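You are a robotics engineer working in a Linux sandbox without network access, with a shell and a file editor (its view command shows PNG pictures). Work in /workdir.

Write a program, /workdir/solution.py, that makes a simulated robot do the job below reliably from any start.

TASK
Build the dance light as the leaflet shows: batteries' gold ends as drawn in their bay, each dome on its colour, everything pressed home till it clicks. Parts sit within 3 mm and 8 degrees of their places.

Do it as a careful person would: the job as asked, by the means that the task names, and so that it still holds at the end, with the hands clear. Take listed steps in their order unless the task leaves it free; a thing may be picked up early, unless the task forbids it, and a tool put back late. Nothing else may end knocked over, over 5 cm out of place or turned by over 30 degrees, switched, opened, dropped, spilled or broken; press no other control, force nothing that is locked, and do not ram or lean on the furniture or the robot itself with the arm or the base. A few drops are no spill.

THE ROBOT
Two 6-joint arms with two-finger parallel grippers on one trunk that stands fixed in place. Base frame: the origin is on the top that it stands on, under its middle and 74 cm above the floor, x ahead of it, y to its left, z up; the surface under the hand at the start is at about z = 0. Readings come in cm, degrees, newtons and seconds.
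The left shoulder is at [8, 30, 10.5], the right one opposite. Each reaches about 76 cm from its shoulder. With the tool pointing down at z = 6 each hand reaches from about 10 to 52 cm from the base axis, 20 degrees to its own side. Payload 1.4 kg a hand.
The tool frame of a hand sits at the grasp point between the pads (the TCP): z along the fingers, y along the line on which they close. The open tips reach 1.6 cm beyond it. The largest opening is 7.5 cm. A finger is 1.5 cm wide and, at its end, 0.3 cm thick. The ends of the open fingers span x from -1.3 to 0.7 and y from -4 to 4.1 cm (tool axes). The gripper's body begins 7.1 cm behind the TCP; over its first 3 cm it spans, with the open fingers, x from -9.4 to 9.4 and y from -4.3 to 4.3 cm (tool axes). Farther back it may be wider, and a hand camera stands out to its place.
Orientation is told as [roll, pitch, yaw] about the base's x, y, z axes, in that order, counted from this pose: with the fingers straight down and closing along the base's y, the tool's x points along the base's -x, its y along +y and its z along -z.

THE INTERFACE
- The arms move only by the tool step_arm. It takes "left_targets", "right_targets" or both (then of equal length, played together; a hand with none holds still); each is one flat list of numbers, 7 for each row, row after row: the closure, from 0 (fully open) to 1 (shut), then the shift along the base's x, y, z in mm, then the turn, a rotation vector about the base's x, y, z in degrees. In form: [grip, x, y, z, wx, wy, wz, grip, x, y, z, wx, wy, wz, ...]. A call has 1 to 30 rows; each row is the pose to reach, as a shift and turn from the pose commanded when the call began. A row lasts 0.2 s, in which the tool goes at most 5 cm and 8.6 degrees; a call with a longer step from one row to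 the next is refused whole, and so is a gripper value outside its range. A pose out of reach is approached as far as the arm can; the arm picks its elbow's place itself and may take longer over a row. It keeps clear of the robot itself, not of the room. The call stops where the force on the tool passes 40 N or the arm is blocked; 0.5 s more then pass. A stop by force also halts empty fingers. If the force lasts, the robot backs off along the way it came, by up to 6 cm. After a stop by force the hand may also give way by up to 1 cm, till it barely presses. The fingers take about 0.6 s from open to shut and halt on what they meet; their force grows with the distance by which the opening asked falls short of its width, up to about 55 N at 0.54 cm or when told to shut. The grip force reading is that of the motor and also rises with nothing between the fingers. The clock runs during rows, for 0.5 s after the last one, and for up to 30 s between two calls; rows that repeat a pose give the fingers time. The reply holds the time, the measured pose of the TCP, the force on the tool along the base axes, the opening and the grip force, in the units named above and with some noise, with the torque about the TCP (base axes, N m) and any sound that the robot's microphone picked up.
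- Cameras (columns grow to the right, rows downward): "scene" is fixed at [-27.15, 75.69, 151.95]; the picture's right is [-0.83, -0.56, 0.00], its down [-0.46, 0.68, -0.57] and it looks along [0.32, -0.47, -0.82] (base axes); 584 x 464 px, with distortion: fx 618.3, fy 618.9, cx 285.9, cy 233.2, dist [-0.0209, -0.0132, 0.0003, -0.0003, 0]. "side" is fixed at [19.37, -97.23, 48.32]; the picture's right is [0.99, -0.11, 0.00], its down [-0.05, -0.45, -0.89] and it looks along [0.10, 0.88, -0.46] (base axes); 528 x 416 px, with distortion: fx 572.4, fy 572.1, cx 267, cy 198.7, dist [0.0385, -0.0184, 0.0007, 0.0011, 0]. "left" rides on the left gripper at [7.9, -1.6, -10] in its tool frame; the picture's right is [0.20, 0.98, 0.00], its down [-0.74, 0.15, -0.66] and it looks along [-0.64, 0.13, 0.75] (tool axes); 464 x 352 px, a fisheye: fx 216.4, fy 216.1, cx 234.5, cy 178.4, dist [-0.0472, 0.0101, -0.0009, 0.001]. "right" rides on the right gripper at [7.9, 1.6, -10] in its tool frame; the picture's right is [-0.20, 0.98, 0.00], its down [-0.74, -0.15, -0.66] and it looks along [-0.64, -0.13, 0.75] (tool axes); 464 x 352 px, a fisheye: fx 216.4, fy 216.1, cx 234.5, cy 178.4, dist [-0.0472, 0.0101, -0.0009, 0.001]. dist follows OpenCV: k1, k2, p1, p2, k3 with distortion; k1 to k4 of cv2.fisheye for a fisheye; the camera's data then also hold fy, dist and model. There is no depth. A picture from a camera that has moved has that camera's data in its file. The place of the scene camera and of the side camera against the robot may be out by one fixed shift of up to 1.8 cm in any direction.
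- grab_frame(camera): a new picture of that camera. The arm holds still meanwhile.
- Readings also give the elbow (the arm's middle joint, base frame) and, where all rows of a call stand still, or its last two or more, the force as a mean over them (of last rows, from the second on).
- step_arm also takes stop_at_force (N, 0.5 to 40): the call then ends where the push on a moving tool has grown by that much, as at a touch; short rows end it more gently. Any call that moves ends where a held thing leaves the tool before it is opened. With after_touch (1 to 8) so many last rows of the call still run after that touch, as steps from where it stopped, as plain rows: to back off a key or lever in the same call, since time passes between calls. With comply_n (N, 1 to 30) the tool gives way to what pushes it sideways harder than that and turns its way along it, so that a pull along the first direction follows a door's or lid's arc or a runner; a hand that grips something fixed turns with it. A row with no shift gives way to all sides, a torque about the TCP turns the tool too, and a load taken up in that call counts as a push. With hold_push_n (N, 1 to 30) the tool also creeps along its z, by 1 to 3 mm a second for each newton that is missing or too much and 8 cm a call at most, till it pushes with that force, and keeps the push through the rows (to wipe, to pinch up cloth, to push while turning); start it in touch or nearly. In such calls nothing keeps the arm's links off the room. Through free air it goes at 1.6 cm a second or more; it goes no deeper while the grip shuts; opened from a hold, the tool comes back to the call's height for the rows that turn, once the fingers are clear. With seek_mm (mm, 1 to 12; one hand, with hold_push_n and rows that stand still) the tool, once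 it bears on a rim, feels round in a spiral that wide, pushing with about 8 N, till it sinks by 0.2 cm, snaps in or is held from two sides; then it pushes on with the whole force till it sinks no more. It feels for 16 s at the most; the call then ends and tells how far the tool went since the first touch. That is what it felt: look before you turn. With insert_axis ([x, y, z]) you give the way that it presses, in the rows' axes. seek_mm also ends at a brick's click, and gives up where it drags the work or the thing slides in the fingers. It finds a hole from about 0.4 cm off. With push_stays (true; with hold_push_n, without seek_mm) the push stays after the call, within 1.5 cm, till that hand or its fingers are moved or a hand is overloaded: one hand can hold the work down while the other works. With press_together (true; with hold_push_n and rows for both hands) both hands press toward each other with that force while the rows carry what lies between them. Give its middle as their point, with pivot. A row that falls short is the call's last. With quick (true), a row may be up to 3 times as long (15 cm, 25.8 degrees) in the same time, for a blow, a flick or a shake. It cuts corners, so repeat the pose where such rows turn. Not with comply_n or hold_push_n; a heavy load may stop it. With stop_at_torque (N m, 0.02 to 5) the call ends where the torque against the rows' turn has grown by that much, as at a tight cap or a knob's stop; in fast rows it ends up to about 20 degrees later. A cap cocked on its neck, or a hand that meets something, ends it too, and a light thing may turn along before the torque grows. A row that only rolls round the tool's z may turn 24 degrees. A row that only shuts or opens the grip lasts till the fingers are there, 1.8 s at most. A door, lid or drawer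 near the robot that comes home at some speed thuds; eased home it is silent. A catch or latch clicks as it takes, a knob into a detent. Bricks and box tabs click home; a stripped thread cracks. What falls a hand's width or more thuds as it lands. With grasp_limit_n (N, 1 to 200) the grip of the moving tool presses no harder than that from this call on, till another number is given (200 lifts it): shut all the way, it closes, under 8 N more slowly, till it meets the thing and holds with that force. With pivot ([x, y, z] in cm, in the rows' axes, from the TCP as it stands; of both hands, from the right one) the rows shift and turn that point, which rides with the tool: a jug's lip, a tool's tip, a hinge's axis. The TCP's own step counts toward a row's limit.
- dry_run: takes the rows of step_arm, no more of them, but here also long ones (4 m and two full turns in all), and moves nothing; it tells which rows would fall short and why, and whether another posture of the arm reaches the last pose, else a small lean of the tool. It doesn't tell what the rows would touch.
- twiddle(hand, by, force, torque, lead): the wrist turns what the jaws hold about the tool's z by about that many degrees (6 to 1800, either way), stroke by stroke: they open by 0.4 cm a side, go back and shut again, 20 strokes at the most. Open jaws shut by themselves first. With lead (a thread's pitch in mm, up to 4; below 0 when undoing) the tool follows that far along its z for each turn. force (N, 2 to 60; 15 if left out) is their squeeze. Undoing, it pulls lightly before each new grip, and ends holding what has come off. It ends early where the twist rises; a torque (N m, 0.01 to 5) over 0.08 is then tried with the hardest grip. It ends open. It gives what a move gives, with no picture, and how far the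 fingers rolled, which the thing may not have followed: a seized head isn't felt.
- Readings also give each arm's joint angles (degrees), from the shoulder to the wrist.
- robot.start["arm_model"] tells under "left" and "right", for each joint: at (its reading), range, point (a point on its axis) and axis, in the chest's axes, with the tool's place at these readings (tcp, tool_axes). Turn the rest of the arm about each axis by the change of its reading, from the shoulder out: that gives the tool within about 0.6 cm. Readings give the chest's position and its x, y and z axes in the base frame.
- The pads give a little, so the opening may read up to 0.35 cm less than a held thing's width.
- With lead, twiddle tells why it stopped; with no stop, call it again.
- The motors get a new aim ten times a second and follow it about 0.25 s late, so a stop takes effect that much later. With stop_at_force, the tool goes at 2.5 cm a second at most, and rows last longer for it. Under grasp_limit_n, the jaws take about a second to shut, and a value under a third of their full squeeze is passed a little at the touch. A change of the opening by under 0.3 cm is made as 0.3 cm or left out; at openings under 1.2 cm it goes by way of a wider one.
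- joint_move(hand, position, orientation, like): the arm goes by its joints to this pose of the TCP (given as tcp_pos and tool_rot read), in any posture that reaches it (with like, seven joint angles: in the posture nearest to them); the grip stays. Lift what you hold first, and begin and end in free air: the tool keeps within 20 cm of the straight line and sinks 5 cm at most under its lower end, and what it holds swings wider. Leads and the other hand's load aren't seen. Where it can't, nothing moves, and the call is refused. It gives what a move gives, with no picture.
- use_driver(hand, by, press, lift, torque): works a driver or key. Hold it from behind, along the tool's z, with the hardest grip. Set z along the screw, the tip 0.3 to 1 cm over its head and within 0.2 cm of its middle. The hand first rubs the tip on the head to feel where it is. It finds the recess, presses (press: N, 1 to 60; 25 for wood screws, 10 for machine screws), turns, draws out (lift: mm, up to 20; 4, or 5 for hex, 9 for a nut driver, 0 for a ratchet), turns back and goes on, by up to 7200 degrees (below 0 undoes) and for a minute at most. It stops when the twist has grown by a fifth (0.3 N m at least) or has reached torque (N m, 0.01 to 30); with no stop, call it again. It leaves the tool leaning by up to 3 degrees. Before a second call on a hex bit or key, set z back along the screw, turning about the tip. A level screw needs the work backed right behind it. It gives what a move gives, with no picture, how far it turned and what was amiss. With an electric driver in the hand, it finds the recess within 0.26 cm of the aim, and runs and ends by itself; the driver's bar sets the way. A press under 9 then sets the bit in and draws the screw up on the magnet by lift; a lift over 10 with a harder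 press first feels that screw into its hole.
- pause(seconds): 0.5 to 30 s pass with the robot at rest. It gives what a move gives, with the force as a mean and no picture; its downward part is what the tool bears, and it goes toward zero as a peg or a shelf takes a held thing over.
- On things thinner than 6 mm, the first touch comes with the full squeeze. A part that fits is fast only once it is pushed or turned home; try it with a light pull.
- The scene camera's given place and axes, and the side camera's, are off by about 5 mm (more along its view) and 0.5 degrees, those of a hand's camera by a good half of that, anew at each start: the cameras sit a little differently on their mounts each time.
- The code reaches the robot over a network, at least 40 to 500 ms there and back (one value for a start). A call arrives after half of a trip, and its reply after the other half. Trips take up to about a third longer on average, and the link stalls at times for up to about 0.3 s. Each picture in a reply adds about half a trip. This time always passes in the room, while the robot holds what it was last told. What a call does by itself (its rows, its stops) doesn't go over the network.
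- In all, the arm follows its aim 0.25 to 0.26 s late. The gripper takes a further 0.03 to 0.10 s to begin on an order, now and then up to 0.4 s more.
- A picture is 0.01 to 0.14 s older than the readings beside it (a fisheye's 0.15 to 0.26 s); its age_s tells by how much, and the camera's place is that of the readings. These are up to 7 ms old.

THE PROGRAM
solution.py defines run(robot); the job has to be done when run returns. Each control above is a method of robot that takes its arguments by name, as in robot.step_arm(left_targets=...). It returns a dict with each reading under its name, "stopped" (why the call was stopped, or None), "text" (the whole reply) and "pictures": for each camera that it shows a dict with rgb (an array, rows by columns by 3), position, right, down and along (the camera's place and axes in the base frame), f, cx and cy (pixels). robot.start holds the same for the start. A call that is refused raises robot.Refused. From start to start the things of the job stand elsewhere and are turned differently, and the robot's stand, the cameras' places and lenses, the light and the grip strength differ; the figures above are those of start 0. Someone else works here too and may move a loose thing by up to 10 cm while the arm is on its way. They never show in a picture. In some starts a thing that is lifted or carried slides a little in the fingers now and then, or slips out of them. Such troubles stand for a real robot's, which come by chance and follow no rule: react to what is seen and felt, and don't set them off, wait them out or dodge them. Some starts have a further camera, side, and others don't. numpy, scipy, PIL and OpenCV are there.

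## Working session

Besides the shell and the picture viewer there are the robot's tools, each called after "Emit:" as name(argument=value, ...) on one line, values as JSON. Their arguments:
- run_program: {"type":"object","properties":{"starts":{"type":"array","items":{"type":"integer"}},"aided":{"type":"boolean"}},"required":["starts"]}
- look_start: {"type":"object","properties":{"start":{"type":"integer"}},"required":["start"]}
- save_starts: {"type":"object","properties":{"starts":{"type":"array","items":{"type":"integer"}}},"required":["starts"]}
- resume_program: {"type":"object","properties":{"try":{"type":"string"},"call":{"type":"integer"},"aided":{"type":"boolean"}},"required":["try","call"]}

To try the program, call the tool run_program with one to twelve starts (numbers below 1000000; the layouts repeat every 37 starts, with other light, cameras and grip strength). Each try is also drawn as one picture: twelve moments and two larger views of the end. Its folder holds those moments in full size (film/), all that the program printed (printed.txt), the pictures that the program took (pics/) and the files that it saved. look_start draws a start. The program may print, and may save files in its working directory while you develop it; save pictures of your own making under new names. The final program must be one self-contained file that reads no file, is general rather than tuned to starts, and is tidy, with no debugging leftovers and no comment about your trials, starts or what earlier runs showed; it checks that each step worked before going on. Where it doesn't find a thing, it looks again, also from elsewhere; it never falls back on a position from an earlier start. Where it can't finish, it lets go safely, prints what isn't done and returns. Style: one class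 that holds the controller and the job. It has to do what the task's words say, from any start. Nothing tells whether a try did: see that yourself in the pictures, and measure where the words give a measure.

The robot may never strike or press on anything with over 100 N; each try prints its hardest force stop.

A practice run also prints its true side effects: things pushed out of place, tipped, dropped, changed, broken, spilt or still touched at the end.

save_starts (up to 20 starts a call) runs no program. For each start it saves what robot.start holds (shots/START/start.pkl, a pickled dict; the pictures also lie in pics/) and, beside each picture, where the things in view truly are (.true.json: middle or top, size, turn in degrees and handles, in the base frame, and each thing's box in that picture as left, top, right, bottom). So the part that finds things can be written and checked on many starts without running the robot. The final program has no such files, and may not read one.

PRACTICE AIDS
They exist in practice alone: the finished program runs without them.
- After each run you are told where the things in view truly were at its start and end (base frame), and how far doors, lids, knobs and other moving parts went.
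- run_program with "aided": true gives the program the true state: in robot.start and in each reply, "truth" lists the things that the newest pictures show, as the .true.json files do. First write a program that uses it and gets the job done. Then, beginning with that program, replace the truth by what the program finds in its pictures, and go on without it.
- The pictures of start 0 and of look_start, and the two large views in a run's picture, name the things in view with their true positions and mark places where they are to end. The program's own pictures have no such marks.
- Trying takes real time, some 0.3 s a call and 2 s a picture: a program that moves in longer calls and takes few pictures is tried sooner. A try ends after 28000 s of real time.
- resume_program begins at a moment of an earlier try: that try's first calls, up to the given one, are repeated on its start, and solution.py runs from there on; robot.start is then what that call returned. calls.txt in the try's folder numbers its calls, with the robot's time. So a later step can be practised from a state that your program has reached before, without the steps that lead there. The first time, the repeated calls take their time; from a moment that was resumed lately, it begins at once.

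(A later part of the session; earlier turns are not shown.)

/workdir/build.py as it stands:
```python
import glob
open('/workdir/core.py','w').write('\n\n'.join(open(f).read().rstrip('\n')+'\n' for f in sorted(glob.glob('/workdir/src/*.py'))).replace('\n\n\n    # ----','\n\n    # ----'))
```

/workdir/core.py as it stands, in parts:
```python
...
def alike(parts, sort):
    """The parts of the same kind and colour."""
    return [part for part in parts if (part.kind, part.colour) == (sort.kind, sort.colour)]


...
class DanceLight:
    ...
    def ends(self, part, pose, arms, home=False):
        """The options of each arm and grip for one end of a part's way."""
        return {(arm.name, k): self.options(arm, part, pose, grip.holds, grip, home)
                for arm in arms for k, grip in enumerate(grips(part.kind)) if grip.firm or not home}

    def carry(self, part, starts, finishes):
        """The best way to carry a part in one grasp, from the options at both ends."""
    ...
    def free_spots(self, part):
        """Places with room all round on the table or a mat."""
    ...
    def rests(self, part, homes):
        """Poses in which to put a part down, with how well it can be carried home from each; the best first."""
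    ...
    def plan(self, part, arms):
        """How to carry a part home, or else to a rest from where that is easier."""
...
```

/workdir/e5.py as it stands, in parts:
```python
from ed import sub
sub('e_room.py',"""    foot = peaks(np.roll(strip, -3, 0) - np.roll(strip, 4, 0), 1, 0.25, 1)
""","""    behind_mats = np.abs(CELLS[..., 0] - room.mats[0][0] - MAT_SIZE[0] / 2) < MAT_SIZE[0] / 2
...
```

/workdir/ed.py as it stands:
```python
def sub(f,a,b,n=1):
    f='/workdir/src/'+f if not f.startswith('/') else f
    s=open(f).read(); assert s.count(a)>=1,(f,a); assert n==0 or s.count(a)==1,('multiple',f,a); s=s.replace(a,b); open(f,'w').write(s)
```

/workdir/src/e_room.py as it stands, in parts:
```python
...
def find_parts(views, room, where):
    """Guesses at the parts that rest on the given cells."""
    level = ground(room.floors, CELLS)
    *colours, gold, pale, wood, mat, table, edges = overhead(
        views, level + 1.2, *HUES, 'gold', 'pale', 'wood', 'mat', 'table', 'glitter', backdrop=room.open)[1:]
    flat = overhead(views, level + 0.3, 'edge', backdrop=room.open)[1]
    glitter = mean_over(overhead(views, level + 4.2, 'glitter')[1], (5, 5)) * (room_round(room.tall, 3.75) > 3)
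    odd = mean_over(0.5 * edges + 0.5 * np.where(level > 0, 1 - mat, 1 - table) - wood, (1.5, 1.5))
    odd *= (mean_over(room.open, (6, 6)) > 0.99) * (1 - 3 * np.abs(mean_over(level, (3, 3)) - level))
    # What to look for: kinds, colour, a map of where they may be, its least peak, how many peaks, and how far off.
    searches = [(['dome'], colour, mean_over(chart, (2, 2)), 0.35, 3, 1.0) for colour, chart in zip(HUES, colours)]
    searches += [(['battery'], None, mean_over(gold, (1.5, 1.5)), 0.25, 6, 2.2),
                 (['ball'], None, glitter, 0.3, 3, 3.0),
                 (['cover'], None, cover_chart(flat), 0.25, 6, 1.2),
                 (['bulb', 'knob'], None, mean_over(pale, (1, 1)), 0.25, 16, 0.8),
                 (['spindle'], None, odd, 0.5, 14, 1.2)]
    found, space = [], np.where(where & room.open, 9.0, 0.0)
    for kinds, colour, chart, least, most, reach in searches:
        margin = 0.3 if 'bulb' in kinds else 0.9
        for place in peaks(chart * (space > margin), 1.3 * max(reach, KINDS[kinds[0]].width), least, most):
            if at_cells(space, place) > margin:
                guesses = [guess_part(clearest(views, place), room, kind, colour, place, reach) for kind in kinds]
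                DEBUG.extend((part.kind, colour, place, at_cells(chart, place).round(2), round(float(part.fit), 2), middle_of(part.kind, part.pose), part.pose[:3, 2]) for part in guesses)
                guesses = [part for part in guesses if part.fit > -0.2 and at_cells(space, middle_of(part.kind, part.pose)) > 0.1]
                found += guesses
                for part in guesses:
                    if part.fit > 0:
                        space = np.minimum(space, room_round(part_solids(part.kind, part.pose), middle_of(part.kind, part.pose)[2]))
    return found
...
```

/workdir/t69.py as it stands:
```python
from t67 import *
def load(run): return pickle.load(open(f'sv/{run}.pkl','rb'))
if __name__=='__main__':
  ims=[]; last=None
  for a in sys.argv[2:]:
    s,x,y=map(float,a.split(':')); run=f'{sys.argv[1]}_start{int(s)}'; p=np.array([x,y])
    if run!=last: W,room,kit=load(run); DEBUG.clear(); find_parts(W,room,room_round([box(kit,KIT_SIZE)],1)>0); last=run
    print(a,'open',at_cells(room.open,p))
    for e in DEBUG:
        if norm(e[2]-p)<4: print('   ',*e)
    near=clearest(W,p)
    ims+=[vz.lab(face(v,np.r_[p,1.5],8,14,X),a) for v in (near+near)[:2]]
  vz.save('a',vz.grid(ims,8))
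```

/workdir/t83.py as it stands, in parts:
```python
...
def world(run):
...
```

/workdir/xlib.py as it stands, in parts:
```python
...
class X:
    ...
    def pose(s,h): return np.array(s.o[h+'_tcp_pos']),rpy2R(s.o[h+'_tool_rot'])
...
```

```bash
cd /workdir; cat src/b_shapes.py; cat t81.py t83.py
```

```text
# ---------------------------------------------------------------- shapes

def box(pose, half, corner=0.0, padding=0.0):
    """A solid block; with rounded upright corners it can be a cylinder, and with padding all round a ball."""
    return Record(pose=pose, half=np.asarray(half, float), corner=corner, padding=padding)


def cylinder(pose, radius, bottom, top):
    return box(pose @ shift(0, 0, (bottom + top) / 2), (radius, radius, (top - bottom) / 2), radius)


def distance(solid, points):
    """How far points lie outside a solid."""
    local = np.abs((points - solid.pose[:3, 3]) @ solid.pose[:3, :3]) - solid.half
    x, y, z = local[..., 0] + solid.corner, local[..., 1] + solid.corner, local[..., 2]
    flat = np.hypot(np.maximum(x, 0), np.maximum(y, 0)) + np.minimum(np.maximum(x, y), 0) - solid.corner
    return np.hypot(np.maximum(flat, 0), np.maximum(z, 0)) + np.minimum(np.maximum(flat, z), 0) - solid.padding


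def clearance(points, radii, solids, enough=3.0):
    """For each body, made of balls (bodies x balls x 3), the gap to the solids, as far as it is not enough anyway."""
    gap = np.full(len(points), enough)
    bunches = np.minimum(np.arange(0, len(radii), 8) + np.arange(8)[:, None], len(radii) - 1)
    points, radii = np.ascontiguousarray(points.T[:, bunches]), radii[bunches]
    low, high = (points - radii[..., None]).min(1), (points + radii[..., None]).max(1)
    lowest, highest = low.min((1, 2), initial=999) - enough, high.max((1, 2), initial=-999) + enough
    for solid in solids:
        middle, reach = solid.pose[:3, 3], np.abs(solid.pose[:3, :3]) @ solid.half + solid.padding
        if np.all((lowest < middle + reach) & (highest > middle - reach)):
            apart = np.maximum(low - (middle + reach)[:, None, None], (middle - reach)[:, None, None] - high).max(0)
            bunch, body = np.nonzero(apart < gap)
            np.minimum.at(gap, body, (distance(solid, points[:, :, bunch, body].T) - radii.T[bunch]).min(1))
    return gap


def hidden(view, points, solids, margin=0.12):
    """Which points have a solid between them and the camera."""
    ray = unit(view.pose[:3, 3] - points)
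    steps = points[:, None] + ray[:, None] * np.r_[0.3:3:0.3, 3:12:0.6][:, None]
    result = np.zeros(len(points), bool)
    for solid in solids:
        result |= distance(solid, steps).min(1) < margin
    return result


# A finger in the tool's axes: z, its two edges in x, its thickness, and how far its sloping edge bumps into things.
FINGER = np.array([[1.6, -0.45, 0.45, 0.3, -0.75], [1.0, -0.8, 0.5, 0.45, -1.0], [0.4, -1.15, 0.6, 0.6, -1.3],
                   [-0.3, -1.65, 0.65, 0.75, -2.0], [-1.0, -2.2, 0.7, 0.95, -2.7], [-1.6, -2.65, 0.7, 1.1, -3.3],
                   [-2.4, -3.3, 0.75, 1.3, -4.1], [-3.4, -4.2, 0.8, 1.7, -5.5], [-4.3, -5.0, 0.8, 2.0, -7.0],
                   [-5.2, -6.45, 0.8, 2.4, -9.4], [-7.0, -9.6, 0.8, 3.3, -9.6]])
FINGER_TIP, PAD, OPENING = 1.6, 1.5, 7.5
TABLE = box(shift(0, 0, -50), (200, 200, 50))
UPPER_ARM_SOLID = box(shift(-1.3, 0, 13), (5.4, 3.7, 17), 3.5)
ROBOT_FEET = [cylinder(shift(-1, 0, 0), 7, 0, 40)]
ROBOT_FEET += [foot for y in (30, -30) for foot in (box(shift(6, y, 0), (4.2, 10.8, 6.2)), cylinder(shift(6, y, 0), 6.1, 0, 14.3))]


def finger_points(width, sign):
    """The corners of a finger as it is seen."""
    return np.array([(x, sign * y, z) for z, low, high, thickness, _ in FINGER
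                     for x in (low, high) for y in (width / 2, width / 2 + thickness)])


@lru_cache(99)
def hand_balls(side, width, stroke=0.0):
    """The gripper and its camera as balls (x, y, z, radius) in the tool's axes, with the fingers shutting by a stroke."""
    fingers = []
    for sign in (1, -1):
        for z, _, _, thickness, edge in FINGER:
            radius = np.interp(z, (-3, 0), (0.2, 0))
            fingers += [(x, sign * (width - stroke) / 2, z, radius) for x in (edge, PAD / 2)]
            fingers += [(x, sign * (width / 2 + thickness), z, radius) for x in np.linspace(PAD / 2, edge, 2 + int(-edge / 1.9))]
    rack = [(x, y, -8.7, 1.6) for x in (-8.2, -5.5, -2.8, -0.3) for y in (-2.8, 0, 2.8)]
    motor = [(-TCP[0], 0, z, 3.1) for z in (-12, -15, -18, -21)]
    camera = [(8.4, -1.7 * side, -10.5, 2.1), (5, -1.0 * side, -11.7, 1.2), (2, -0.5 * side, -11.7, 1.2)]
    return np.vstack([fingers, rack, motor, camera])


def arm_solids(side, q):
    frames = links(side, q)
    return [box(frames[6] @ shift(0, 0, -10), (10.5, 7, 12)), box(frames[2] @ shift(14, 0, 4), (18, 4, 6)),
            box(frames[1] @ UPPER_ARM_SOLID.pose, UPPER_ARM_SOLID.half, UPPER_ARM_SOLID.corner)]


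def arm_balls(side, q):
    """The forearm and the wrist as balls: their middles for each posture, and their radii."""
    frames = links(side, q)
    forearm = apply(frames[2], [(x, 0, FOREARM[1]) for x in (4, 9, 14, 19, FOREARM[0])])
    wrist = apply(frames[4], [(0, 0, 0), (0, 0, 3.5), (0, 0, 7)])
    return np.concatenate([forearm, wrist], -2), np.full(8, 3.5)


# ---------------------------------------------------------------- the kit

HUES = {'red': (345, 8), 'orange': (12, 32), 'yellow': (38, 62), 'green': (105, 152), 'blue': (205, 240),
        'purple': (262, 300)}
TOP, HUB, DISC_RADIUS = 4.0, np.array([2.8, 0, 4.0]), 1.9
SOCKETS = HUB + circle(5.2, 0, 6)
SHAFT, BAY = np.array([10.3, -5.6, TOP]), np.array([-8.15, 0, 0.8])
BATTERY_SEATS = (2.53, -2.53)
MAT = 0.8
KIT_SIZE = np.array([12, 7.5, TOP])


def kit_solids(kit):
    """The bare base, with its open bay."""
    walls = [((3.35, 0), (8.65, 7.5)), ((-11.55, 0), (0.45, 7.5)), ((-8.2, 6.45), (3, 1.05)), ((-8.2, -6.45), (3, 1.05))]
    solids = [box(kit @ shift(*middle, TOP / 2), (*half, TOP / 2)) for middle, half in walls]
    solids += [cylinder(kit @ shift(socket), 1.08, 0, 0.6) for socket in SOCKETS]
    return solids + [cylinder(kit @ shift(HUB), 1.15, 0, 1.2), cylinder(kit @ shift(SHAFT), 0.3, 0, 1.0)]


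def arc(radius, middle, tall, first, last, count):
    angle = np.radians(np.linspace(first, last, count))
    return list(zip(radius * np.cos(angle), middle + tall * np.sin(angle)))


# What is known of each kind of part:
#   pieces  the profiles (radius, height) of its convex pieces
#   blocks  the cylinders (radius, bottom, top) that enclose it
#   coat    how it looks at some heights; None stands for its own colour
#   least   how well it has to fit the pictures to count as found
#   middle  the height of its middle, width its thickness there
#   stands  its own heights when it is found upright, below zero if on its head
#   foot    the height at which it may be stood on the table, if at all
#   grip    where to hold it: the width there, the heights, and the hand's least and most lean
#   nose    the height of the end that has to find the hole
#   clear   how high over its seat it is clear of the base, rim how high it stays if it misses its hole
#   catch   how far off it still finds its hole
KINDS = {
    'battery': Record(pieces=[[(1.3, -2.5), (1.3, 2.2)], [(0.35, 2.2), (0.35, 2.5)]], blocks=[(1.3, -2.5, 2.5)],
                      coat=[('gold', 1.2), ('gold', 1.7), ('grey', -0.4), ('grey', -1.6)], least=0.4,
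                      middle=0.0, width=2.6, stands=[2.5], foot=None, grip=(2.6, (0,), 60, 120),
                      nose=0, clear=3.2, rim=1.2, catch=0.25),
    'cover': Record(coat=[('grey', 0.3)], least=0.42, middle=0.3, width=1.2, stands=[], foot=None,
                    grip=(1.2, (1.1,), 0, 40), nose=0, clear=0.4, rim=0.4, catch=0.2),
    'bulb': Record(pieces=[[(0.7, 0)] + arc(0.7, 1.2, 0.7, 0, 90, 6), [(0.27, -0.6), (0.27, 0)]],
                   blocks=[(0.3, -0.6, 0), (0.7, 0, 1.8)], coat=[('white', 0.35), ('white', 0.9), ('white', 1.4)], least=0.42,
                   middle=0.9, width=1.4, stands=[0.75], foot=None, grip=(1.4, (0.95, 1.1), 0, 110),
                   nose=-0.6, clear=0.65, rim=0.5, catch=0.12),
    'dome': Record(pieces=[[(1.4, 0)] + arc(1.4, 2.1, 1.3, 0, 90, 7)], blocks=[(1.4, 0, 2.7), (1.05, 2.7, 3.4)],
                   coat=[(None, 0.8), (None, 1.7), (None, 2.6)], least=0.5,
                   middle=1.6, width=2.8, stands=[0, -3.4], foot=0, grip=(2.8, (1.6,), 0, 110),
                   nose=0, clear=2.6, rim=0.6, catch=0.14),
    'knob': Record(pieces=[[(1.0, 0), (1.0, 1.8)]], blocks=[(1.0, 0, 1.8)], coat=[('white', 0.6), ('white', 1.3)], least=0.56,
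                   middle=0.9, width=2.0, stands=[0, -1.8], foot=0, grip=(2.0, (1.1,), 0, 110),
                   nose=0, clear=1.0, rim=0.95, catch=0.12),
    'spindle': Record(pieces=[[(0.6, 0.3), (0.6, 5.1)], [(0.9, 0), (0.9, 0.3)], [(0.38, 5.1), (0.38, 6.35)],
                              [(0.38, -1.2), (0.38, 0)]], blocks=[(0.9, 0, 0.3), (0.6, -1.2, 6.35)], coat=[], least=0.4,
                      middle=2.6, width=1.2, stands=[1.2], foot=None, grip=(1.2, (2.0, 3.0), 0, 110),
                      nose=-1.2, clear=1.2, rim=1.2, catch=0.1),
    'ball': Record(pieces=[arc(3.97, 0, 3.97, -90, 90, 19), [(0.95, 3.8), (0.95, 5.85)], [(0.9, -4.25), (0.9, -3.8)],
                           [(0.95, 5.85)], [(0.9, -4.25)], [(0.42, -4.25)]],
                   blocks=[(1.0, -4.25, 5.9)], coat=[], least=0.36,
                   middle=0.0, width=7.9, stands=[4.53, 4.25], foot=4.25, grip=(1.95, (5.0, 5.25), 0, 105),
                   nose=-4.25, clear=1.3, rim=1.2, catch=0.12),
}
BALL_LYING = 3.78  # the height of its middle where the ball lies on its globe
NIP, NIP_WIDTH = 1.25, 7.2  # the globe is too big for the fingers, but their tips can nip it short of its middle
WANTED = {'battery': 2, 'bulb': 6}
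PLATE, FIN = np.array([3.2, 5.7, 0.15]), np.array([0.5, 1.8, 0.75])


def alike(parts, sort):
    """The parts of the same kind and colour."""
    return [part for part in parts if (part.kind, part.colour) == (sort.kind, sort.colour)]


def part_solids(kind, pose):
    if kind == 'cover':
        return [box(pose @ shift(0, 0, PLATE[2]), PLATE), box(pose @ shift(0, 0, 2 * PLATE[2] + FIN[2]), FIN)]
    globe = [box(pose, (0, 0, 0), 0, KINDS[kind].width / 2)] * (kind == 'ball')
    return globe + [cylinder(pose, *block) for block in KINDS[kind].blocks]


@lru_cache(None)
def pieces(kind, count=28):
    """Points on each convex piece of a part, in its own axes."""
    if kind == 'cover':
        corners = np.stack(combinations(*[(-1, 1)] * 3), 1)
        return [(corners + Z)[corners[:, 2] > 0] * PLATE, (corners + Z) * FIN + 2 * PLATE * Z]
    return [np.vstack([circle(*point, count) for point in profile]) for profile in KINDS[kind].pieces]


def skin(kind, count):
    """Points all over a part, in its own axes."""
    if kind == 'cover':
        return np.stack(combinations(PLATE[0] * np.linspace(-1, 1, 3), PLATE[1] * np.linspace(-1, 1, 5), [0]), 1)
    return np.vstack(pieces(kind, count))


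@lru_cache(None)
def grips(kind):
    """The ways to hold a part: the tool's poses in the part's axes and their merit.

    Only the first grip is firm enough to press the part home. The others serve to get it out of an awkward place.
    """
    def grip(holds, merit, heights, width, room, firm=False, play=(-0.42, 0.12)):
        return Record(holds=holds, merit=merit + np.zeros(len(holds)), heights=heights + np.zeros(len(holds)), firm=firm,
                      width=width, opening=min(width + room, OPENING), play=play)

    def across(lean, depth, height):
        return turn(2, 90 * (kind == 'cover')) @ shift(0, 0, height) @ turn(1, lean) @ DOWN @ shift(0, 0, depth - FINGER_TIP)
    width, heights, least, most = KINDS[kind].grip
    leans = np.arange(-120, 121, 5 if kind in ('bulb', 'dome') else 10)
    lean, depth, height = combinations(leans[(abs(leans) >= least) & (abs(leans) <= most)], (0.3, 0.45, 0.7), heights)
    holds, merit = across(lean, depth, height), 6 * (depth - 0.3) - 3 * (height - heights[0]) * (kind != 'spindle')
    if kind == 'ball':
        room = norm(apply(holds, hand_balls(1, width)[:, :3])).min(1) - KINDS[kind].width / 2
        merit += 12 * np.minimum(room - 0.25, 0) - 99 * (room < -0.1)
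    found = [grip(holds, merit, height, width, 2.6 if kind == 'ball' else 1.4, firm=True)]
    found[0].leans = lean
    if kind == 'ball':
        lean, roll = combinations(np.arange(0, 181, 15), np.arange(0, 360, 20))
        holds = turn(1, lean) @ turn(2, roll) @ DOWN @ shift(0, 0, -FINGER_TIP - NIP)
        holds = holds[distance(part_solids(kind, np.eye(4))[1], apply(holds, hand_balls(1, OPENING)[:, :3])).min(1) > 1]
        found.append(grip(holds, -6, 0, NIP_WIDTH, 1, play=(-1.3, 0.28)))
    elif kind != 'cover':
        lean, depth = combinations(np.arange(-165, 181, 15), (0.15, 0.35))
        found.append(grip(across(lean, depth, KINDS[kind].middle), 6 * depth - 6, KINDS[kind].middle, width, 0.7))
    if kind == 'bulb':
        holds = shift(0, 0, 0.65) @ turn(0, [90, -90]) @ shift(0, 0, 0.4 - FINGER_TIP)
        found.append(grip(holds, -5, 0.65, 2.5, 0.9))
    return found


def resting_poses(kind, step, tips=(0,)):
    """The ways in which a part stands and lies on a level plane, with its middle over the origin, or is tipped there."""
    if kind == 'cover':
        return turn(2, np.arange(0, 180, step / 2))
    tilt, height = {'ball': (119, BALL_LYING), 'spindle': (93.5, 0.75)}.get(kind, (90, KINDS[kind].width / 2))
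    yaw, tip = combinations(np.arange(0, 360, step), tips)
    height += abs(tip) / 150 * (kind != 'ball')
    lying = turn(2, yaw) @ shift(0, 0, height) @ turn(1, tilt + tip) @ shift(0, 0, -KINDS[kind].middle)
    stands = np.array(KINDS[kind].stands)
    return np.concatenate([shift(0, 0, abs(stands)) @ turn(1, 180 * (stands < 0)), lying])


def spins(kind, step=12):
    """The turns about its axis that leave a part as it was."""
    return turn(2, np.arange(0, 360, 180 if kind == 'cover' else step))


def middle_of(kind, pose):
    return apply(pose, KINDS[kind].middle * Z)


def nearest_twin(kind, pose, other):
    """The pose, turned about its axis as far as the part allows, to be most like the other."""
    if kind == 'cover':
        return max(pose @ spins(kind), key=lambda twin: twin[:3, 0] @ other[:3, 0])
    return frame(pose[:3, 3], pose[:3, 2], other[:3, 0])
from t69 import *
for f in sorted(sum([glob.glob('sv/'+g+'.pkl') for g in sys.argv[1:]],[]),key=lambda f:int(f.split('start')[1][:-4])):
    run=f[3:-4]; W,room,kit=load(run); s=int(run.split('start')[1]); DEBUG.clear()
    t=time.process_time(); F=find_parts(W,room,room_round([box(kit,KIT_SIZE)],1)>0)
    got=choose_parts([],F); rest=[p for p in F if all(p is not g for g in got)]
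    miss=[k for k in('battery','cover','bulb','dome','knob','spindle','ball') if sum(g.kind==k for g in got)<{'dome':6}.get(k,WANTED.get(k,1))]
    wrong=[(t_['name'],np.round(t_['centre'],1).tolist()) for t_ in truth(s) for kd in [kind_of(t_['name'])] if kd in KINDS and not any(g.kind==kd and norm(middle_of(kd,g.pose)[:2]-t_['centre'][:2])<2.6 for g in got)]
    fm=lambda g:f'{g.kind}:{g.fit:.2f}@{g.pose[0,3]:.0f},{g.pose[1,3]:.0f}'
    print(s,'%.0fs'%(time.process_time()-t),miss,wrong,' '.join(fm(g) for g in got if g.kind in('ball','spindle','knob') or g.fit<.05),'| X',' '.join(fm(g) for g in rest if g.fit>-.03),flush=True)
"""offline planner test: t83.py GLOB"""
from t69 import *
def world(run):
    W,room,kit=load(run); d=pickle.load(open(f'sv/{run}.ctl','rb')); d.room=room; d.failures=[]; d.mistakes=[]; d.note=lambda *a:None
    try: d.parts,d.wood=pickle.load(open(f'sv/{run}.parts','rb'))
    except FileNotFoundError:
        d.parts=choose_parts([],find_parts(W,room,room_round([box(kit,KIT_SIZE)],1)>0)); d.wood=find_wood(W,room,d.parts); pickle.dump((d.parts,d.wood),open(f'sv/{run}.parts','wb'))
    d.state[34:]=*apply(kit,HUB)[:2],heading(kit[:3,0])
    old=d.stages; d.stages=leaflet()
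    for a,b in zip(d.stages[0],old[0]): a.seat=b.seat
    for a in d.arms: a.q=PARKED.copy(); a.held=None; a.width=7.5
    return d
def simulate(d,route=True):
    out=[]
    while d.steps_left():
        steps=d.steps_left()[0]; step,part=d.easiest(steps); part.seat=step.seat; txt=step.kind[:2]
        for k in range(3):
            plan=d.plan(part,d.arms); txt+=':%.0f'%max(plan.score,-99)+('' if plan.grip.firm else 'r')
            if not np.isfinite(plan.score): break
            if route:
                a=plan.arm; a.width=plan.grip.opening
                try:
                    q=d.postures(a,shift(0,0,HOVER)@plan.take); d.route(a,q); a.q=q; a.held=part; part.grasp=invert(plan.take)@part.pose; a.width=plan.grip.width
                    q=d.postures(a,shift(0,0,HOVER+(KINDS[part.kind].clear if plan.rest is None else 0))@plan.leave)
                    if joint_margin(q)>0: d.route(a,q); a.q=q
                    a.held=None
                except NoWay: txt+='NOWAY'
                a.held=None; a.q=PARKED.copy()
            if plan.rest is None: break
            part.pose=plan.rest; txt+='>'
        part.built=part.fast=True; out.append(txt)
    return out
if __name__=='__main__':
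  for f in sorted(sum([glob.glob('sv/'+g+'.pkl') for g in sys.argv[1:]],[]),key=lambda f:int(f.split('start')[1][:-4])):
    d=world(f[3:-4]); t=time.process_time(); o=simulate(d); print(f[3:-4].split('start')[1],'%.0fs'%(time.process_time()-t),' '.join(o),flush=True)
```

```bash
cd /workdir; export OMP_NUM_THREADS=1 OPENBLAS_NUM_THREADS=1; cat t69.py; python3 build.py; ls sv | head -50; python3 t69.py 031 11:33:-19 2>&1 | tail -30
```

```text
from t67 import *
def load(run): return pickle.load(open(f'sv/{run}.pkl','rb'))
if __name__=='__main__':
  ims=[]; last=None
  for a in sys.argv[2:]:
    s,x,y=map(float,a.split(':')); run=f'{sys.argv[1]}_start{int(s)}'; p=np.array([x,y])
    if run!=last: W,room,kit=load(run); DEBUG.clear(); find_parts(W,room,room_round([box(kit,KIT_SIZE)],1)>0); last=run
    print(a,'open',at_cells(room.open,p))
    for e in DEBUG:
        if norm(e[2]-p)<4: print('   ',*e)
    near=clearest(W,p)
    ims+=[vz.lab(face(v,np.r_[p,1.5],8,14,X),a) for v in (near+near)[:2]]
  vz.save('a',vz.grid(ims,8))
031_start10.ctl
031_start10.parts
031_start10.pkl
031_start11.ctl
031_start11.parts
031_start11.pkl
031_start12.ctl
031_start12.pkl
031_start13.ctl
031_start13.pkl
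031_start14.ctl
031_start14.pkl
031_start26.ctl
031_start26.parts
031_start26.pkl
031_start27.ctl
031_start27.parts
031_start27.pkl
031_start3.ctl
031_start3.parts
031_start3.pkl
031_start34.ctl
031_start34.parts
031_start34.pkl
031_start4.ctl
031_start4.parts
031_start4.pkl
031_start6.ctl
031_start6.parts
031_start6.pkl
031_start9.ctl
031_start9.parts
031_start9.pkl
11:33:-19 open 1.0
    bulb None [ 32.75 -19.  ] 0.77 -0.21 [ 32.81 -18.29   1.49] [-0.89 -0.47  0.  ]
    knob None [ 32.75 -19.  ] 0.77 0.01 [ 33.02 -18.8    1.61] [-0. -0. -1.]
```

```bash
cd /workdir; export OMP_NUM_THREADS=1 OPENBLAS_NUM_THREADS=1; python3 - <<'E'
from ed import sub
sub('e_room.py',"if part.fit > 0:\n                        space","if part.fit > 0.1:\n                        space")
E
python3 build.py; (python3 t81.py '031_start1?' > o1.txt 2>&1 &  python3 t81.py '031_start[2-9]*' > o2.txt 2>&1; wait); cat o1.txt o2.txt
```

```text
10 24s [] [] knob:0.46@41,-44 spindle:0.27@37,-34 ball:0.17@48,-43 bulb:0.04@49,18 | X bulb:0.05@41,-44 knob:0.11@36,26 knob:0.06@39,10 knob:-0.02@49,18 knob:0.24@36,18 knob:-0.00@42,27 knob:0.00@44,30 knob:-0.02@37,-34
11 20s [] [] knob:0.42@28,-12 spindle:0.32@33,-19 ball:0.23@40,-18 | X bulb:0.15@28,-12 knob:0.10@25,29 knob:0.02@40,49 knob:0.00@37,25 knob:0.01@33,-19
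12 24s [] [] spindle:0.28@37,-24 knob:0.23@29,-36 ball:0.18@43,-19 battery:-0.02@27,23 | X bulb:0.16@29,-36 knob:0.00@47,32 knob:0.04@48,24 knob:0.07@33,25 knob:0.06@35,34 knob:-0.01@49,20 knob:0.04@37,-24 spindle:0.06@28,24 spindle:-0.01@27,24
13 17s [] [] knob:0.43@31,-23 ball:0.30@48,-26 spindle:0.07@38,-24 | X bulb:0.15@31,-23 knob:-0.01@44,32 knob:0.04@42,38 knob:0.03@32,28
14 26s [] [] knob:0.46@46,-33 spindle:0.27@37,-34 ball:-0.01@47,-24 | X bulb:0.03@46,-33 knob:0.10@47,28 knob:0.03@35,18 knob:0.02@39,12 knob:-0.01@35,10
3 22s [] [] ball:0.27@45,-8 knob:0.26@47,-26 spindle:0.13@38,-14 | X knob:0.15@37,44 knob:0.15@33,33 knob:0.03@43,30 knob:0.09@41,37 knob:0.03@42,43 knob:0.09@31,30
4 24s [] [] ball:0.33@44,-28 knob:0.20@45,-36 spindle:0.07@37,-34 battery:-0.00@21,18 | X knob:0.08@35,6 knob:0.03@48,23 knob:0.06@30,21
6 17s [] [] knob:0.41@43,-23 ball:0.30@40,-14 spindle:0.23@34,-19 | X bulb:0.01@43,-23 knob:0.03@44,37 knob:0.01@39,26 knob:0.06@26,26
9 21s [] [] knob:0.44@41,-23 ball:0.38@45,-14 spindle:0.01@38,-19 | X bulb:0.06@41,-23 knob:-0.01@36,44 knob:0.10@34,30 knob:-0.01@47,25 knob:-0.01@40,26
26 23s [] [] knob:0.31@42,-28 spindle:0.21@32,-19 ball:0.08@45,-12 battery:0.03@20,33 battery:-0.04@20,28 | X bulb:-0.01@42,-28 knob:0.01@29,26
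27 18s [] [] knob:0.45@32,-23 spindle:0.24@33,-19 ball:0.10@46,-14 battery:-0.01@24,49 | X bulb:0.15@32,-23 knob:0.02@35,47 knob:0.22@39,40 knob:0.10@19,23 knob:0.10@46,35 knob:0.01@30,28 knob:0.11@28,32 knob:-0.02@33,-20
34 20s [] [] ball:0.27@45,-5 spindle:0.09@39,-14 knob:-0.04@53,-16 | X bulb:-0.02@53,-15 knob:0.02@31,33 knob:0.06@49,32 knob:0.00@50,35 knob:0.11@42,43
```

```bash
cd /workdir; export OMP_NUM_THREADS=1 OPENBLAS_NUM_THREADS=1; rm sv/*.parts; cat > t86.py <<'E'
from t83 import *
np.set_printoptions(linewidth=200,precision=2,suppress=True)
d=world('031_start'+sys.argv[1])
for st in d.stages[:3]:
    for step in st:
        p=[p for p in alike(d.parts,step) if not p.built][0]; p.seat=step.seat; p.built=p.fast=True
for step in d.stages[3]:
    p=alike(d.parts,step)[0]; p.seat=step.seat
    starts, homes = d.ends(p, p.pose, d.arms), d.ends(p, d.kit @ p.seat, d.arms, True)
    print(step.colour,p.pose[:3,3],p.pose[:3,2],{k:round(v[1].max(),1) for k,v in starts.items()},{k:round(v[1].max(),1) for k,v in homes.items()}, d.carry(p,starts,homes).score)
    t=time.process_time(); sp=d.free_spots(p); r=d.rests(p,homes); print('   spots',len(sp),'rests',len(r),[round(x[0],1) for x in r[:5]],time.process_time()-t)
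    t=time.process_time(); pl=d.plan(p,d.arms); print('   plan',pl.score,pl.rest is None,pl.arm.name,time.process_time()-t)
E
(python3 t86.py 26 > o1.txt 2>&1 &  python3 t86.py 27 > o2.txt 2>&1; wait); cat o1.txt o2.txt
```

```text
red [ 30.77 -27.81   2.35] [ 0.85 -0.52 -0.  ] {('left', 0): np.float64(-inf), ('left', 1): np.float64(2.4), ('right', 0): np.float64(5.6), ('right', 1): np.float64(5.8)} {('left', 0): np.float64(4.8), ('right', 0): np.float64(4.6)} -inf
   spots 125 rests 491 [np.float64(12.3), np.float64(12.3), np.float64(12.3), np.float64(12.3), np.float64(12.3)] 0.8991592600000011
   plan 2.1056698233164575 False right 10.445180349999998
orange [ 13.46 -11.05   2.11] [ 0.11 -0.99 -0.  ] {('left', 0): np.float64(1.7), ('left', 1): np.float64(4.8), ('right', 0): np.float64(2.5), ('right', 1): np.float64(4.6)} {('left', 0): np.float64(4.7), ('right', 0): np.float64(4.7)} -1.6231914280701336
   spots 123 rests 566 [np.float64(12.2), np.float64(12.2), np.float64(12.2), np.float64(12.2), np.float64(12.2)] 0.9447148220000017
   plan 2.1099095609370444 False right 10.884251564000003
yellow [ 28.48 -12.38   2.25] [-1.   -0.06  0.01] {('left', 0): np.float64(5.5), ('left', 1): np.float64(5.5), ('right', 0): np.float64(5.6), ('right', 1): np.float64(5.7)} {('left', 0): np.float64(4.8), ('right', 0): np.float64(4.7)} 6.595547552084936
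   spots 131 rests 598 [np.float64(12.3), np.float64(12.3), np.float64(12.3), np.float64(12.3), np.float64(12.3)] 0.9934609760000015
   plan 7.202915156564515 False right 10.860417296999998
green [ 17.23 -14.15   2.19] [0.5  0.86 0.  ] {('left', 0): np.float64(5.0), ('left', 1): np.float64(5.3), ('right', 0): np.float64(5.0), ('right', 1): np.float64(5.3)} {('left', 0): np.float64(4.8), ('right', 0): np.float64(4.6)} -5.902687054303161
   spots 126 rests 544 [np.float64(12.3), np.float64(12.3), np.float64(12.3), np.float64(12.3), np.float64(12.3)] 1.0162747820000035
   plan 7.341848198014251 False right 10.467154942000008
blue [ 37.69 -21.36   2.32] [ 0.51 -0.86 -0.  ] {('left', 0): np.float64(-inf), ('left', 1): np.float64(1.7), ('right', 0): np.float64(5.6), ('right', 1): np.float64(5.8)} {('left', 0): np.float64(4.9), ('right', 0): np.float64(4.0)} -inf
   spots 126 rests 550 [np.float64(12.3), np.float64(12.3), np.float64(12.3), np.float64(12.3), np.float64(12.3)] 0.9407241719999888
   plan 4.604002400061061 False right 10.484084694999993
purple [ 10.88 -26.07   1.61] [0.97 0.25 0.  ] {('left', 0): np.float64(-inf), ('left', 1): np.float64(-inf), ('right', 0): np.float64(3.3), ('right', 1): np.float64(2.1)} {('left', 0): np.float64(4.9), ('right', 0): np.float64(4.1)} -inf
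   spots 123 rests 639 [np.float64(12.3), np.float64(12.3), np.float64(12.3), np.float64(12.3), np.float64(12.3)] 0.9516784310000048
   plan -inf True right 10.642038603999993
red [ 32.85 -13.19   2.27] [-1.   -0.03 -0.  ] {('left', 0): np.float64(5.2), ('left', 1): np.float64(5.2), ('right', 0): np.float64(5.5), ('right', 1): np.float64(5.7)} {('left', 0): np.float64(4.9), ('right', 0): np.float64(4.6)} 8.520697342903697
   spots 124 rests 537 [np.float64(12.3), np.float64(12.3), np.float64(12.3), np.float64(12.3), np.float64(12.3)] 0.914385682999999
   plan 9.401543896547864 False left 5.420525981999997
orange [ 11.44 -14.82   1.39] [ 0.94 -0.34  0.  ] {('left', 0): np.float64(5.3), ('left', 1): np.float64(5.5), ('right', 0): np.float64(5.5), ('right', 1): np.float64(5.6)} {('left', 0): np.float64(4.8), ('right', 0): np.float64(4.7)} -inf
   spots 120 rests 524 [np.float64(12.3), np.float64(12.3), np.float64(12.3), np.float64(12.3), np.float64(12.3)] 0.9428141480000001
   plan -inf True right 10.870421554
yellow [ 30.2  -28.15   2.26] [ 0.76 -0.65  0.  ] {('left', 0): np.float64(-inf), ('left', 1): np.float64(2.4), ('right', 0): np.float64(5.6), ('right', 1): np.float64(5.7)} {('left', 0): np.float64(4.8), ('right', 0): np.float64(4.7)} -inf
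   spots 120 rests 502 [np.float64(12.3), np.float64(12.3), np.float64(12.3), np.float64(12.3), np.float64(12.3)] 0.9959341220000013
   plan 5.624543164497595 False right 10.336298645
green [ 21.69 -25.69   2.24] [ 0.77 -0.63  0.  ] {('left', 0): np.float64(-5.5), ('left', 1): np.float64(5.1), ('right', 0): np.float64(5.5), ('right', 1): np.float64(5.7)} {('left', 0): np.float64(4.8), ('right', 0): np.float64(4.6)} -inf
   spots 121 rests 529 [np.float64(12.3), np.float64(12.3), np.float64(12.3), np.float64(12.3), np.float64(12.3)] 0.9180655490000049
   plan 1.761765838173364 False right 9.449665726
blue [29.48 -0.77  1.4 ] [-0.17 -0.99 -0.  ] {('left', 0): np.float64(5.1), ('left', 1): np.float64(5.1), ('right', 0): np.float64(5.1), ('right', 1): np.float64(5.0)} {('left', 0): np.float64(4.9), ('right', 0): np.float64(4.2)} -inf
   spots 121 rests 518 [np.float64(12.3), np.float64(12.3), np.float64(12.3), np.float64(12.3), np.float64(12.3)] 0.9826987169999981
   plan -inf True right 10.591946513000003
purple [ 24.25 -17.05   2.26] [ 0.51 -0.86  0.01] {('left', 0): np.float64(4.6), ('left', 1): np.float64(5.4), ('right', 0): np.float64(5.6), ('right', 1): np.float64(5.7)} {('left', 0): np.float64(4.9), ('right', 0): np.float64(4.3)} -inf
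   spots 130 rests 523 [np.float64(12.3), np.float64(12.3), np.float64(12.3), np.float64(12.3), np.float64(12.3)] 0.8897306909999969
   plan 0.7623797581706686 False right 10.966088392000003
```

```bash
cd /workdir; cat src_031/m_plan.py; cat t82.py | head -40
```

```text
    # ---- planning

    def place_of(self, part):
        for arm in self.arms:
            if arm.held is part:
                return self.tool(arm) @ part.grasp
        return self.kit @ part.seat if part.built else part.pose

    def rate(self, arm, part, tools, width, goal=None):
        """How good each pose of the tool is for taking or leaving a part, or for pressing it home at a goal."""
        shape, tools = tools.shape[:-2], tools.reshape(-1, 4, 4)
        score = np.full(len(tools), -np.inf)
        slant = angle_between(tools[:, :3, :3] @ arm.seat[:3, 3], Z)
        able = np.flatnonzero((tools[:, 2, 2] < 0.35) & (np.abs(tools[:, 2, 1]) < 0.55) & ((slant < 62) | (goal is None)))
        q = self.postures(arm, tools[able])
        able, q = able[joint_margin(q) > 2], q[joint_margin(q) > 2]
        margin = np.minimum(joint_margin(q), joint_margin(self.postures(arm, shift(0, 0, HOVER) @ tools[able])))
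        if len(able):
            gap = self.gap(arm, q, min(width, OPENING), ignore=part, load=False)
            ease = roominess(gap) + np.minimum(margin, 12) / 6 - 8 * np.abs(tools[able, 2, 1])
            ease -= np.maximum(65 - q[:, 2], 0) / (20 if goal is None else 7)
            for failure in self.failures:
                ease -= 1.5 * np.exp(-(norm((tools[able] - failure)[:, :3].reshape(-1, 12) * np.tile([4, 4, 4, 0.6], 3))) ** 2 / 2)
            if goal is not None:
                wound = wind_up(arm.side, q, goal[:3, 3], 22)
                ease -= np.abs(wound).max(1) / 12 + np.maximum(np.abs(wound).max(1) - MOST_WIND_UP, 0) / 2
                ease -= np.maximum(slant[able] - 40, 0) / 8 + 20 * (joint_margin(q + wound) < 0)
            score[able] = np.where((gap > -0.25) & (margin > 1), ease, -np.inf)
        return score.reshape(shape)

    def options(self, arm, part, pose, holds, grip, home=False):
        """For each way to hold the part at a pose, the best pose of the tool and its score."""
        level = pose if part.kind == 'cover' else frame(pose[:3, 3], pose[:3, 2])
        tools = level @ spins(part.kind) @ holds[:, None]
        scores = self.rate(arm, part, tools, grip.width + RELEASE_GAP if home else grip.opening, pose if home else None)
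        return tools[np.arange(len(holds)), scores.argmax(1)], scores.max(1)

    def ends(self, part, pose, arms, home=False):
        """The options of each arm and grip for one end of a part's way."""
        return {(arm.name, k): self.options(arm, part, pose, grip.holds, grip, home)
                for arm in arms for k, grip in enumerate(grips(part.kind)) if grip.firm or not home}

    def carry(self, part, starts, finishes):
        """The best way to carry a part in one grasp, from the options at both ends."""
        plans = []
        for name, k in sorted(starts.keys() & finishes.keys()):
            grip, (takes, taking), (leaves, leaving) = grips(part.kind)[k], starts[name, k], finishes[name, k]
            best = (taking + leaving + grip.merit).argmax()
            plans.append(Record(arm=self.arms[name == 'right'], grip=grip, height=grip.heights[best], rest=None,
                                take=takes[best], leave=leaves[best], taking=taking[best],
                                score=taking[best] + leaving[best] + grip.merit[best]))
        return max(plans, key=lambda plan: plan.score)

    def free_spots(self, part):
        """Places with room all round on the table or a mat."""
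        places = np.stack(combinations(np.arange(12, 48, 2.0), np.arange(-50, 51, 2.0)), 1)
        spots = np.c_[places, ground(self.room, places)]
        size = 6.5 if part.kind in ('ball', 'cover', 'spindle') else 4.5
        around = spots[:, None] + np.vstack([circle(size, 0, 12), circle(size / 2, 0, 7), circle(0, 0, 1)])
        even = (ground(self.room, around) == spots[:, 2:]) & (at_cells(mean_over(self.room.open, (9, 9)), around) > 0.7)
        return spots[even.all(1) & (clearance(around + 0.5 * Z, 0.0, self.solids(self.arms[0], part)) > 0.45)]

    def rests(self, part, homes):
        """Poses in which to put a part down, with how well it can be carried home from each; the best first."""
        kind, spots, rests = KINDS[part.kind], self.random.permutation(self.free_spots(part))[:50], []
        ways = [resting_poses(part.kind, 30)[len(kind.stands):]]
        ways += [shift(0, 0, kind.foot) @ turn(2, np.arange(0, 180, 30))] if kind.foot is not None else []
        for resting in ways if len(spots) else ():
            poses = (shift(spots)[:, None] @ resting).reshape(-1, 4, 4)
            worth = np.full(len(poses), -np.inf)
            for (name, k), (_, leaving) in homes.items():
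                arm, grip = self.arms[name == 'right'], grips(part.kind)[k]
                holds, balls = turn(2, [0, 180]) @ grip.holds[:, None], hand_balls(arm.side, grip.opening)
                over_table = (apply(resting[0] @ holds, balls[:, :3])[..., 2] - balls[:, 3]).min(2).max(1)
                hope = leaving + grip.merit + roominess(over_table)
                order = np.argsort(-hope)
                usable = order[np.sort(np.unique(grip.leans[order], return_index=True)[1])][:10]
                scores = self.rate(arm, part, poses[:, None, None] @ holds[usable], grip.opening).max(2)
                worth = np.maximum(worth, (scores + (leaving + grip.merit)[usable]).max(1))
            rests += [rest for rest in zip(worth, poses) if np.isfinite(rest[0])]
        return sorted(rests, key=lambda rest: -rest[0])

    def plan(self, part, arms):
        """How to carry a part home, or else to a rest from where that is easier."""
        starts, homes = self.ends(part, part.pose, arms), self.ends(part, self.kit @ part.seat, self.arms, True)
        best = self.carry(part, starts, homes)
        ideal = max((leaving + grips(part.kind)[k].merit).max() for (_, k), (_, leaving) in homes.items())
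        if best.score < ideal + 4 - RELAY_COST:
            rests = self.rests(part, homes)
            for worth, pose in rests[:8] + rests[8:300:12]:
                if worth - RELAY_COST > best.score + 0.3:
                    plan = self.carry(part, starts, self.ends(part, pose, arms))
                    if np.isfinite(plan.score):
                        plan.rest, plan.score = pose, min(plan.score + 1 - min(plan.taking, 0), worth) - RELAY_COST
                        best = max(best, plan, key=lambda plan: plan.score)
        if not np.isfinite(best.score):
            best.arm = min(arms, key=lambda arm: -arm.side * part.pose[1, 3])
        return best

    def easiest(self, steps):
        """Of the steps that may come next and the loose parts for them, the pair that is easiest to do."""
        pairs = [(step, part) for step in steps for part in self.like(step) if not part.built]
        if len(pairs) < 2:
            return pairs[0] if pairs else None
        starts = {id(part): part for _, part in pairs}
        starts = {key: self.ends(part, part.pose, self.arms) for key, part in starts.items()}
        homes = {id(step): self.ends(step, self.kit @ step.seat, self.arms, True) for step in steps}
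        return max(pairs, key=lambda pair: max(self.carry(pair[1], starts[id(pair[1])], homes[id(pair[0])]).score, -9)
                   - 3 * pair[0].attempts)
from t50 import *
R=[]
for run in sorted(glob.glob('/workdir/runs/'+sys.argv[1])):
    for e in episodes(run):
        if e.kind!='bulb': continue
        g=invert(e.v['held']['grasp']); lean=angle_between(g[:3,2],-Z)
        low=apply(g,[[x,0,1.6] for x in(-.75,.75)])[:,2].min(); pin=apply(g,e.v['held']['pinch'])[2]
        R.append((low,lean,pin,e.clicked,len(e.pecks),len(e.presses),'R' in e.end))
R=np.array(R,float)
for lo,hi in((-1,-.05),(-.05,.1),(.1,.2),(.2,.3),(.3,.45),(.45,2)):
    k=(R[:,0]>=lo)&(R[:,0]<hi); print(lo,hi,k.sum(),R[k].mean(0))
for lo,hi in((0,30),(30,45),(45,55),(55,65),(65,120)):
    k=(R[:,1]>=lo)&(R[:,1]<hi); print(lo,hi,k.sum(),R[k].mean(0))
```

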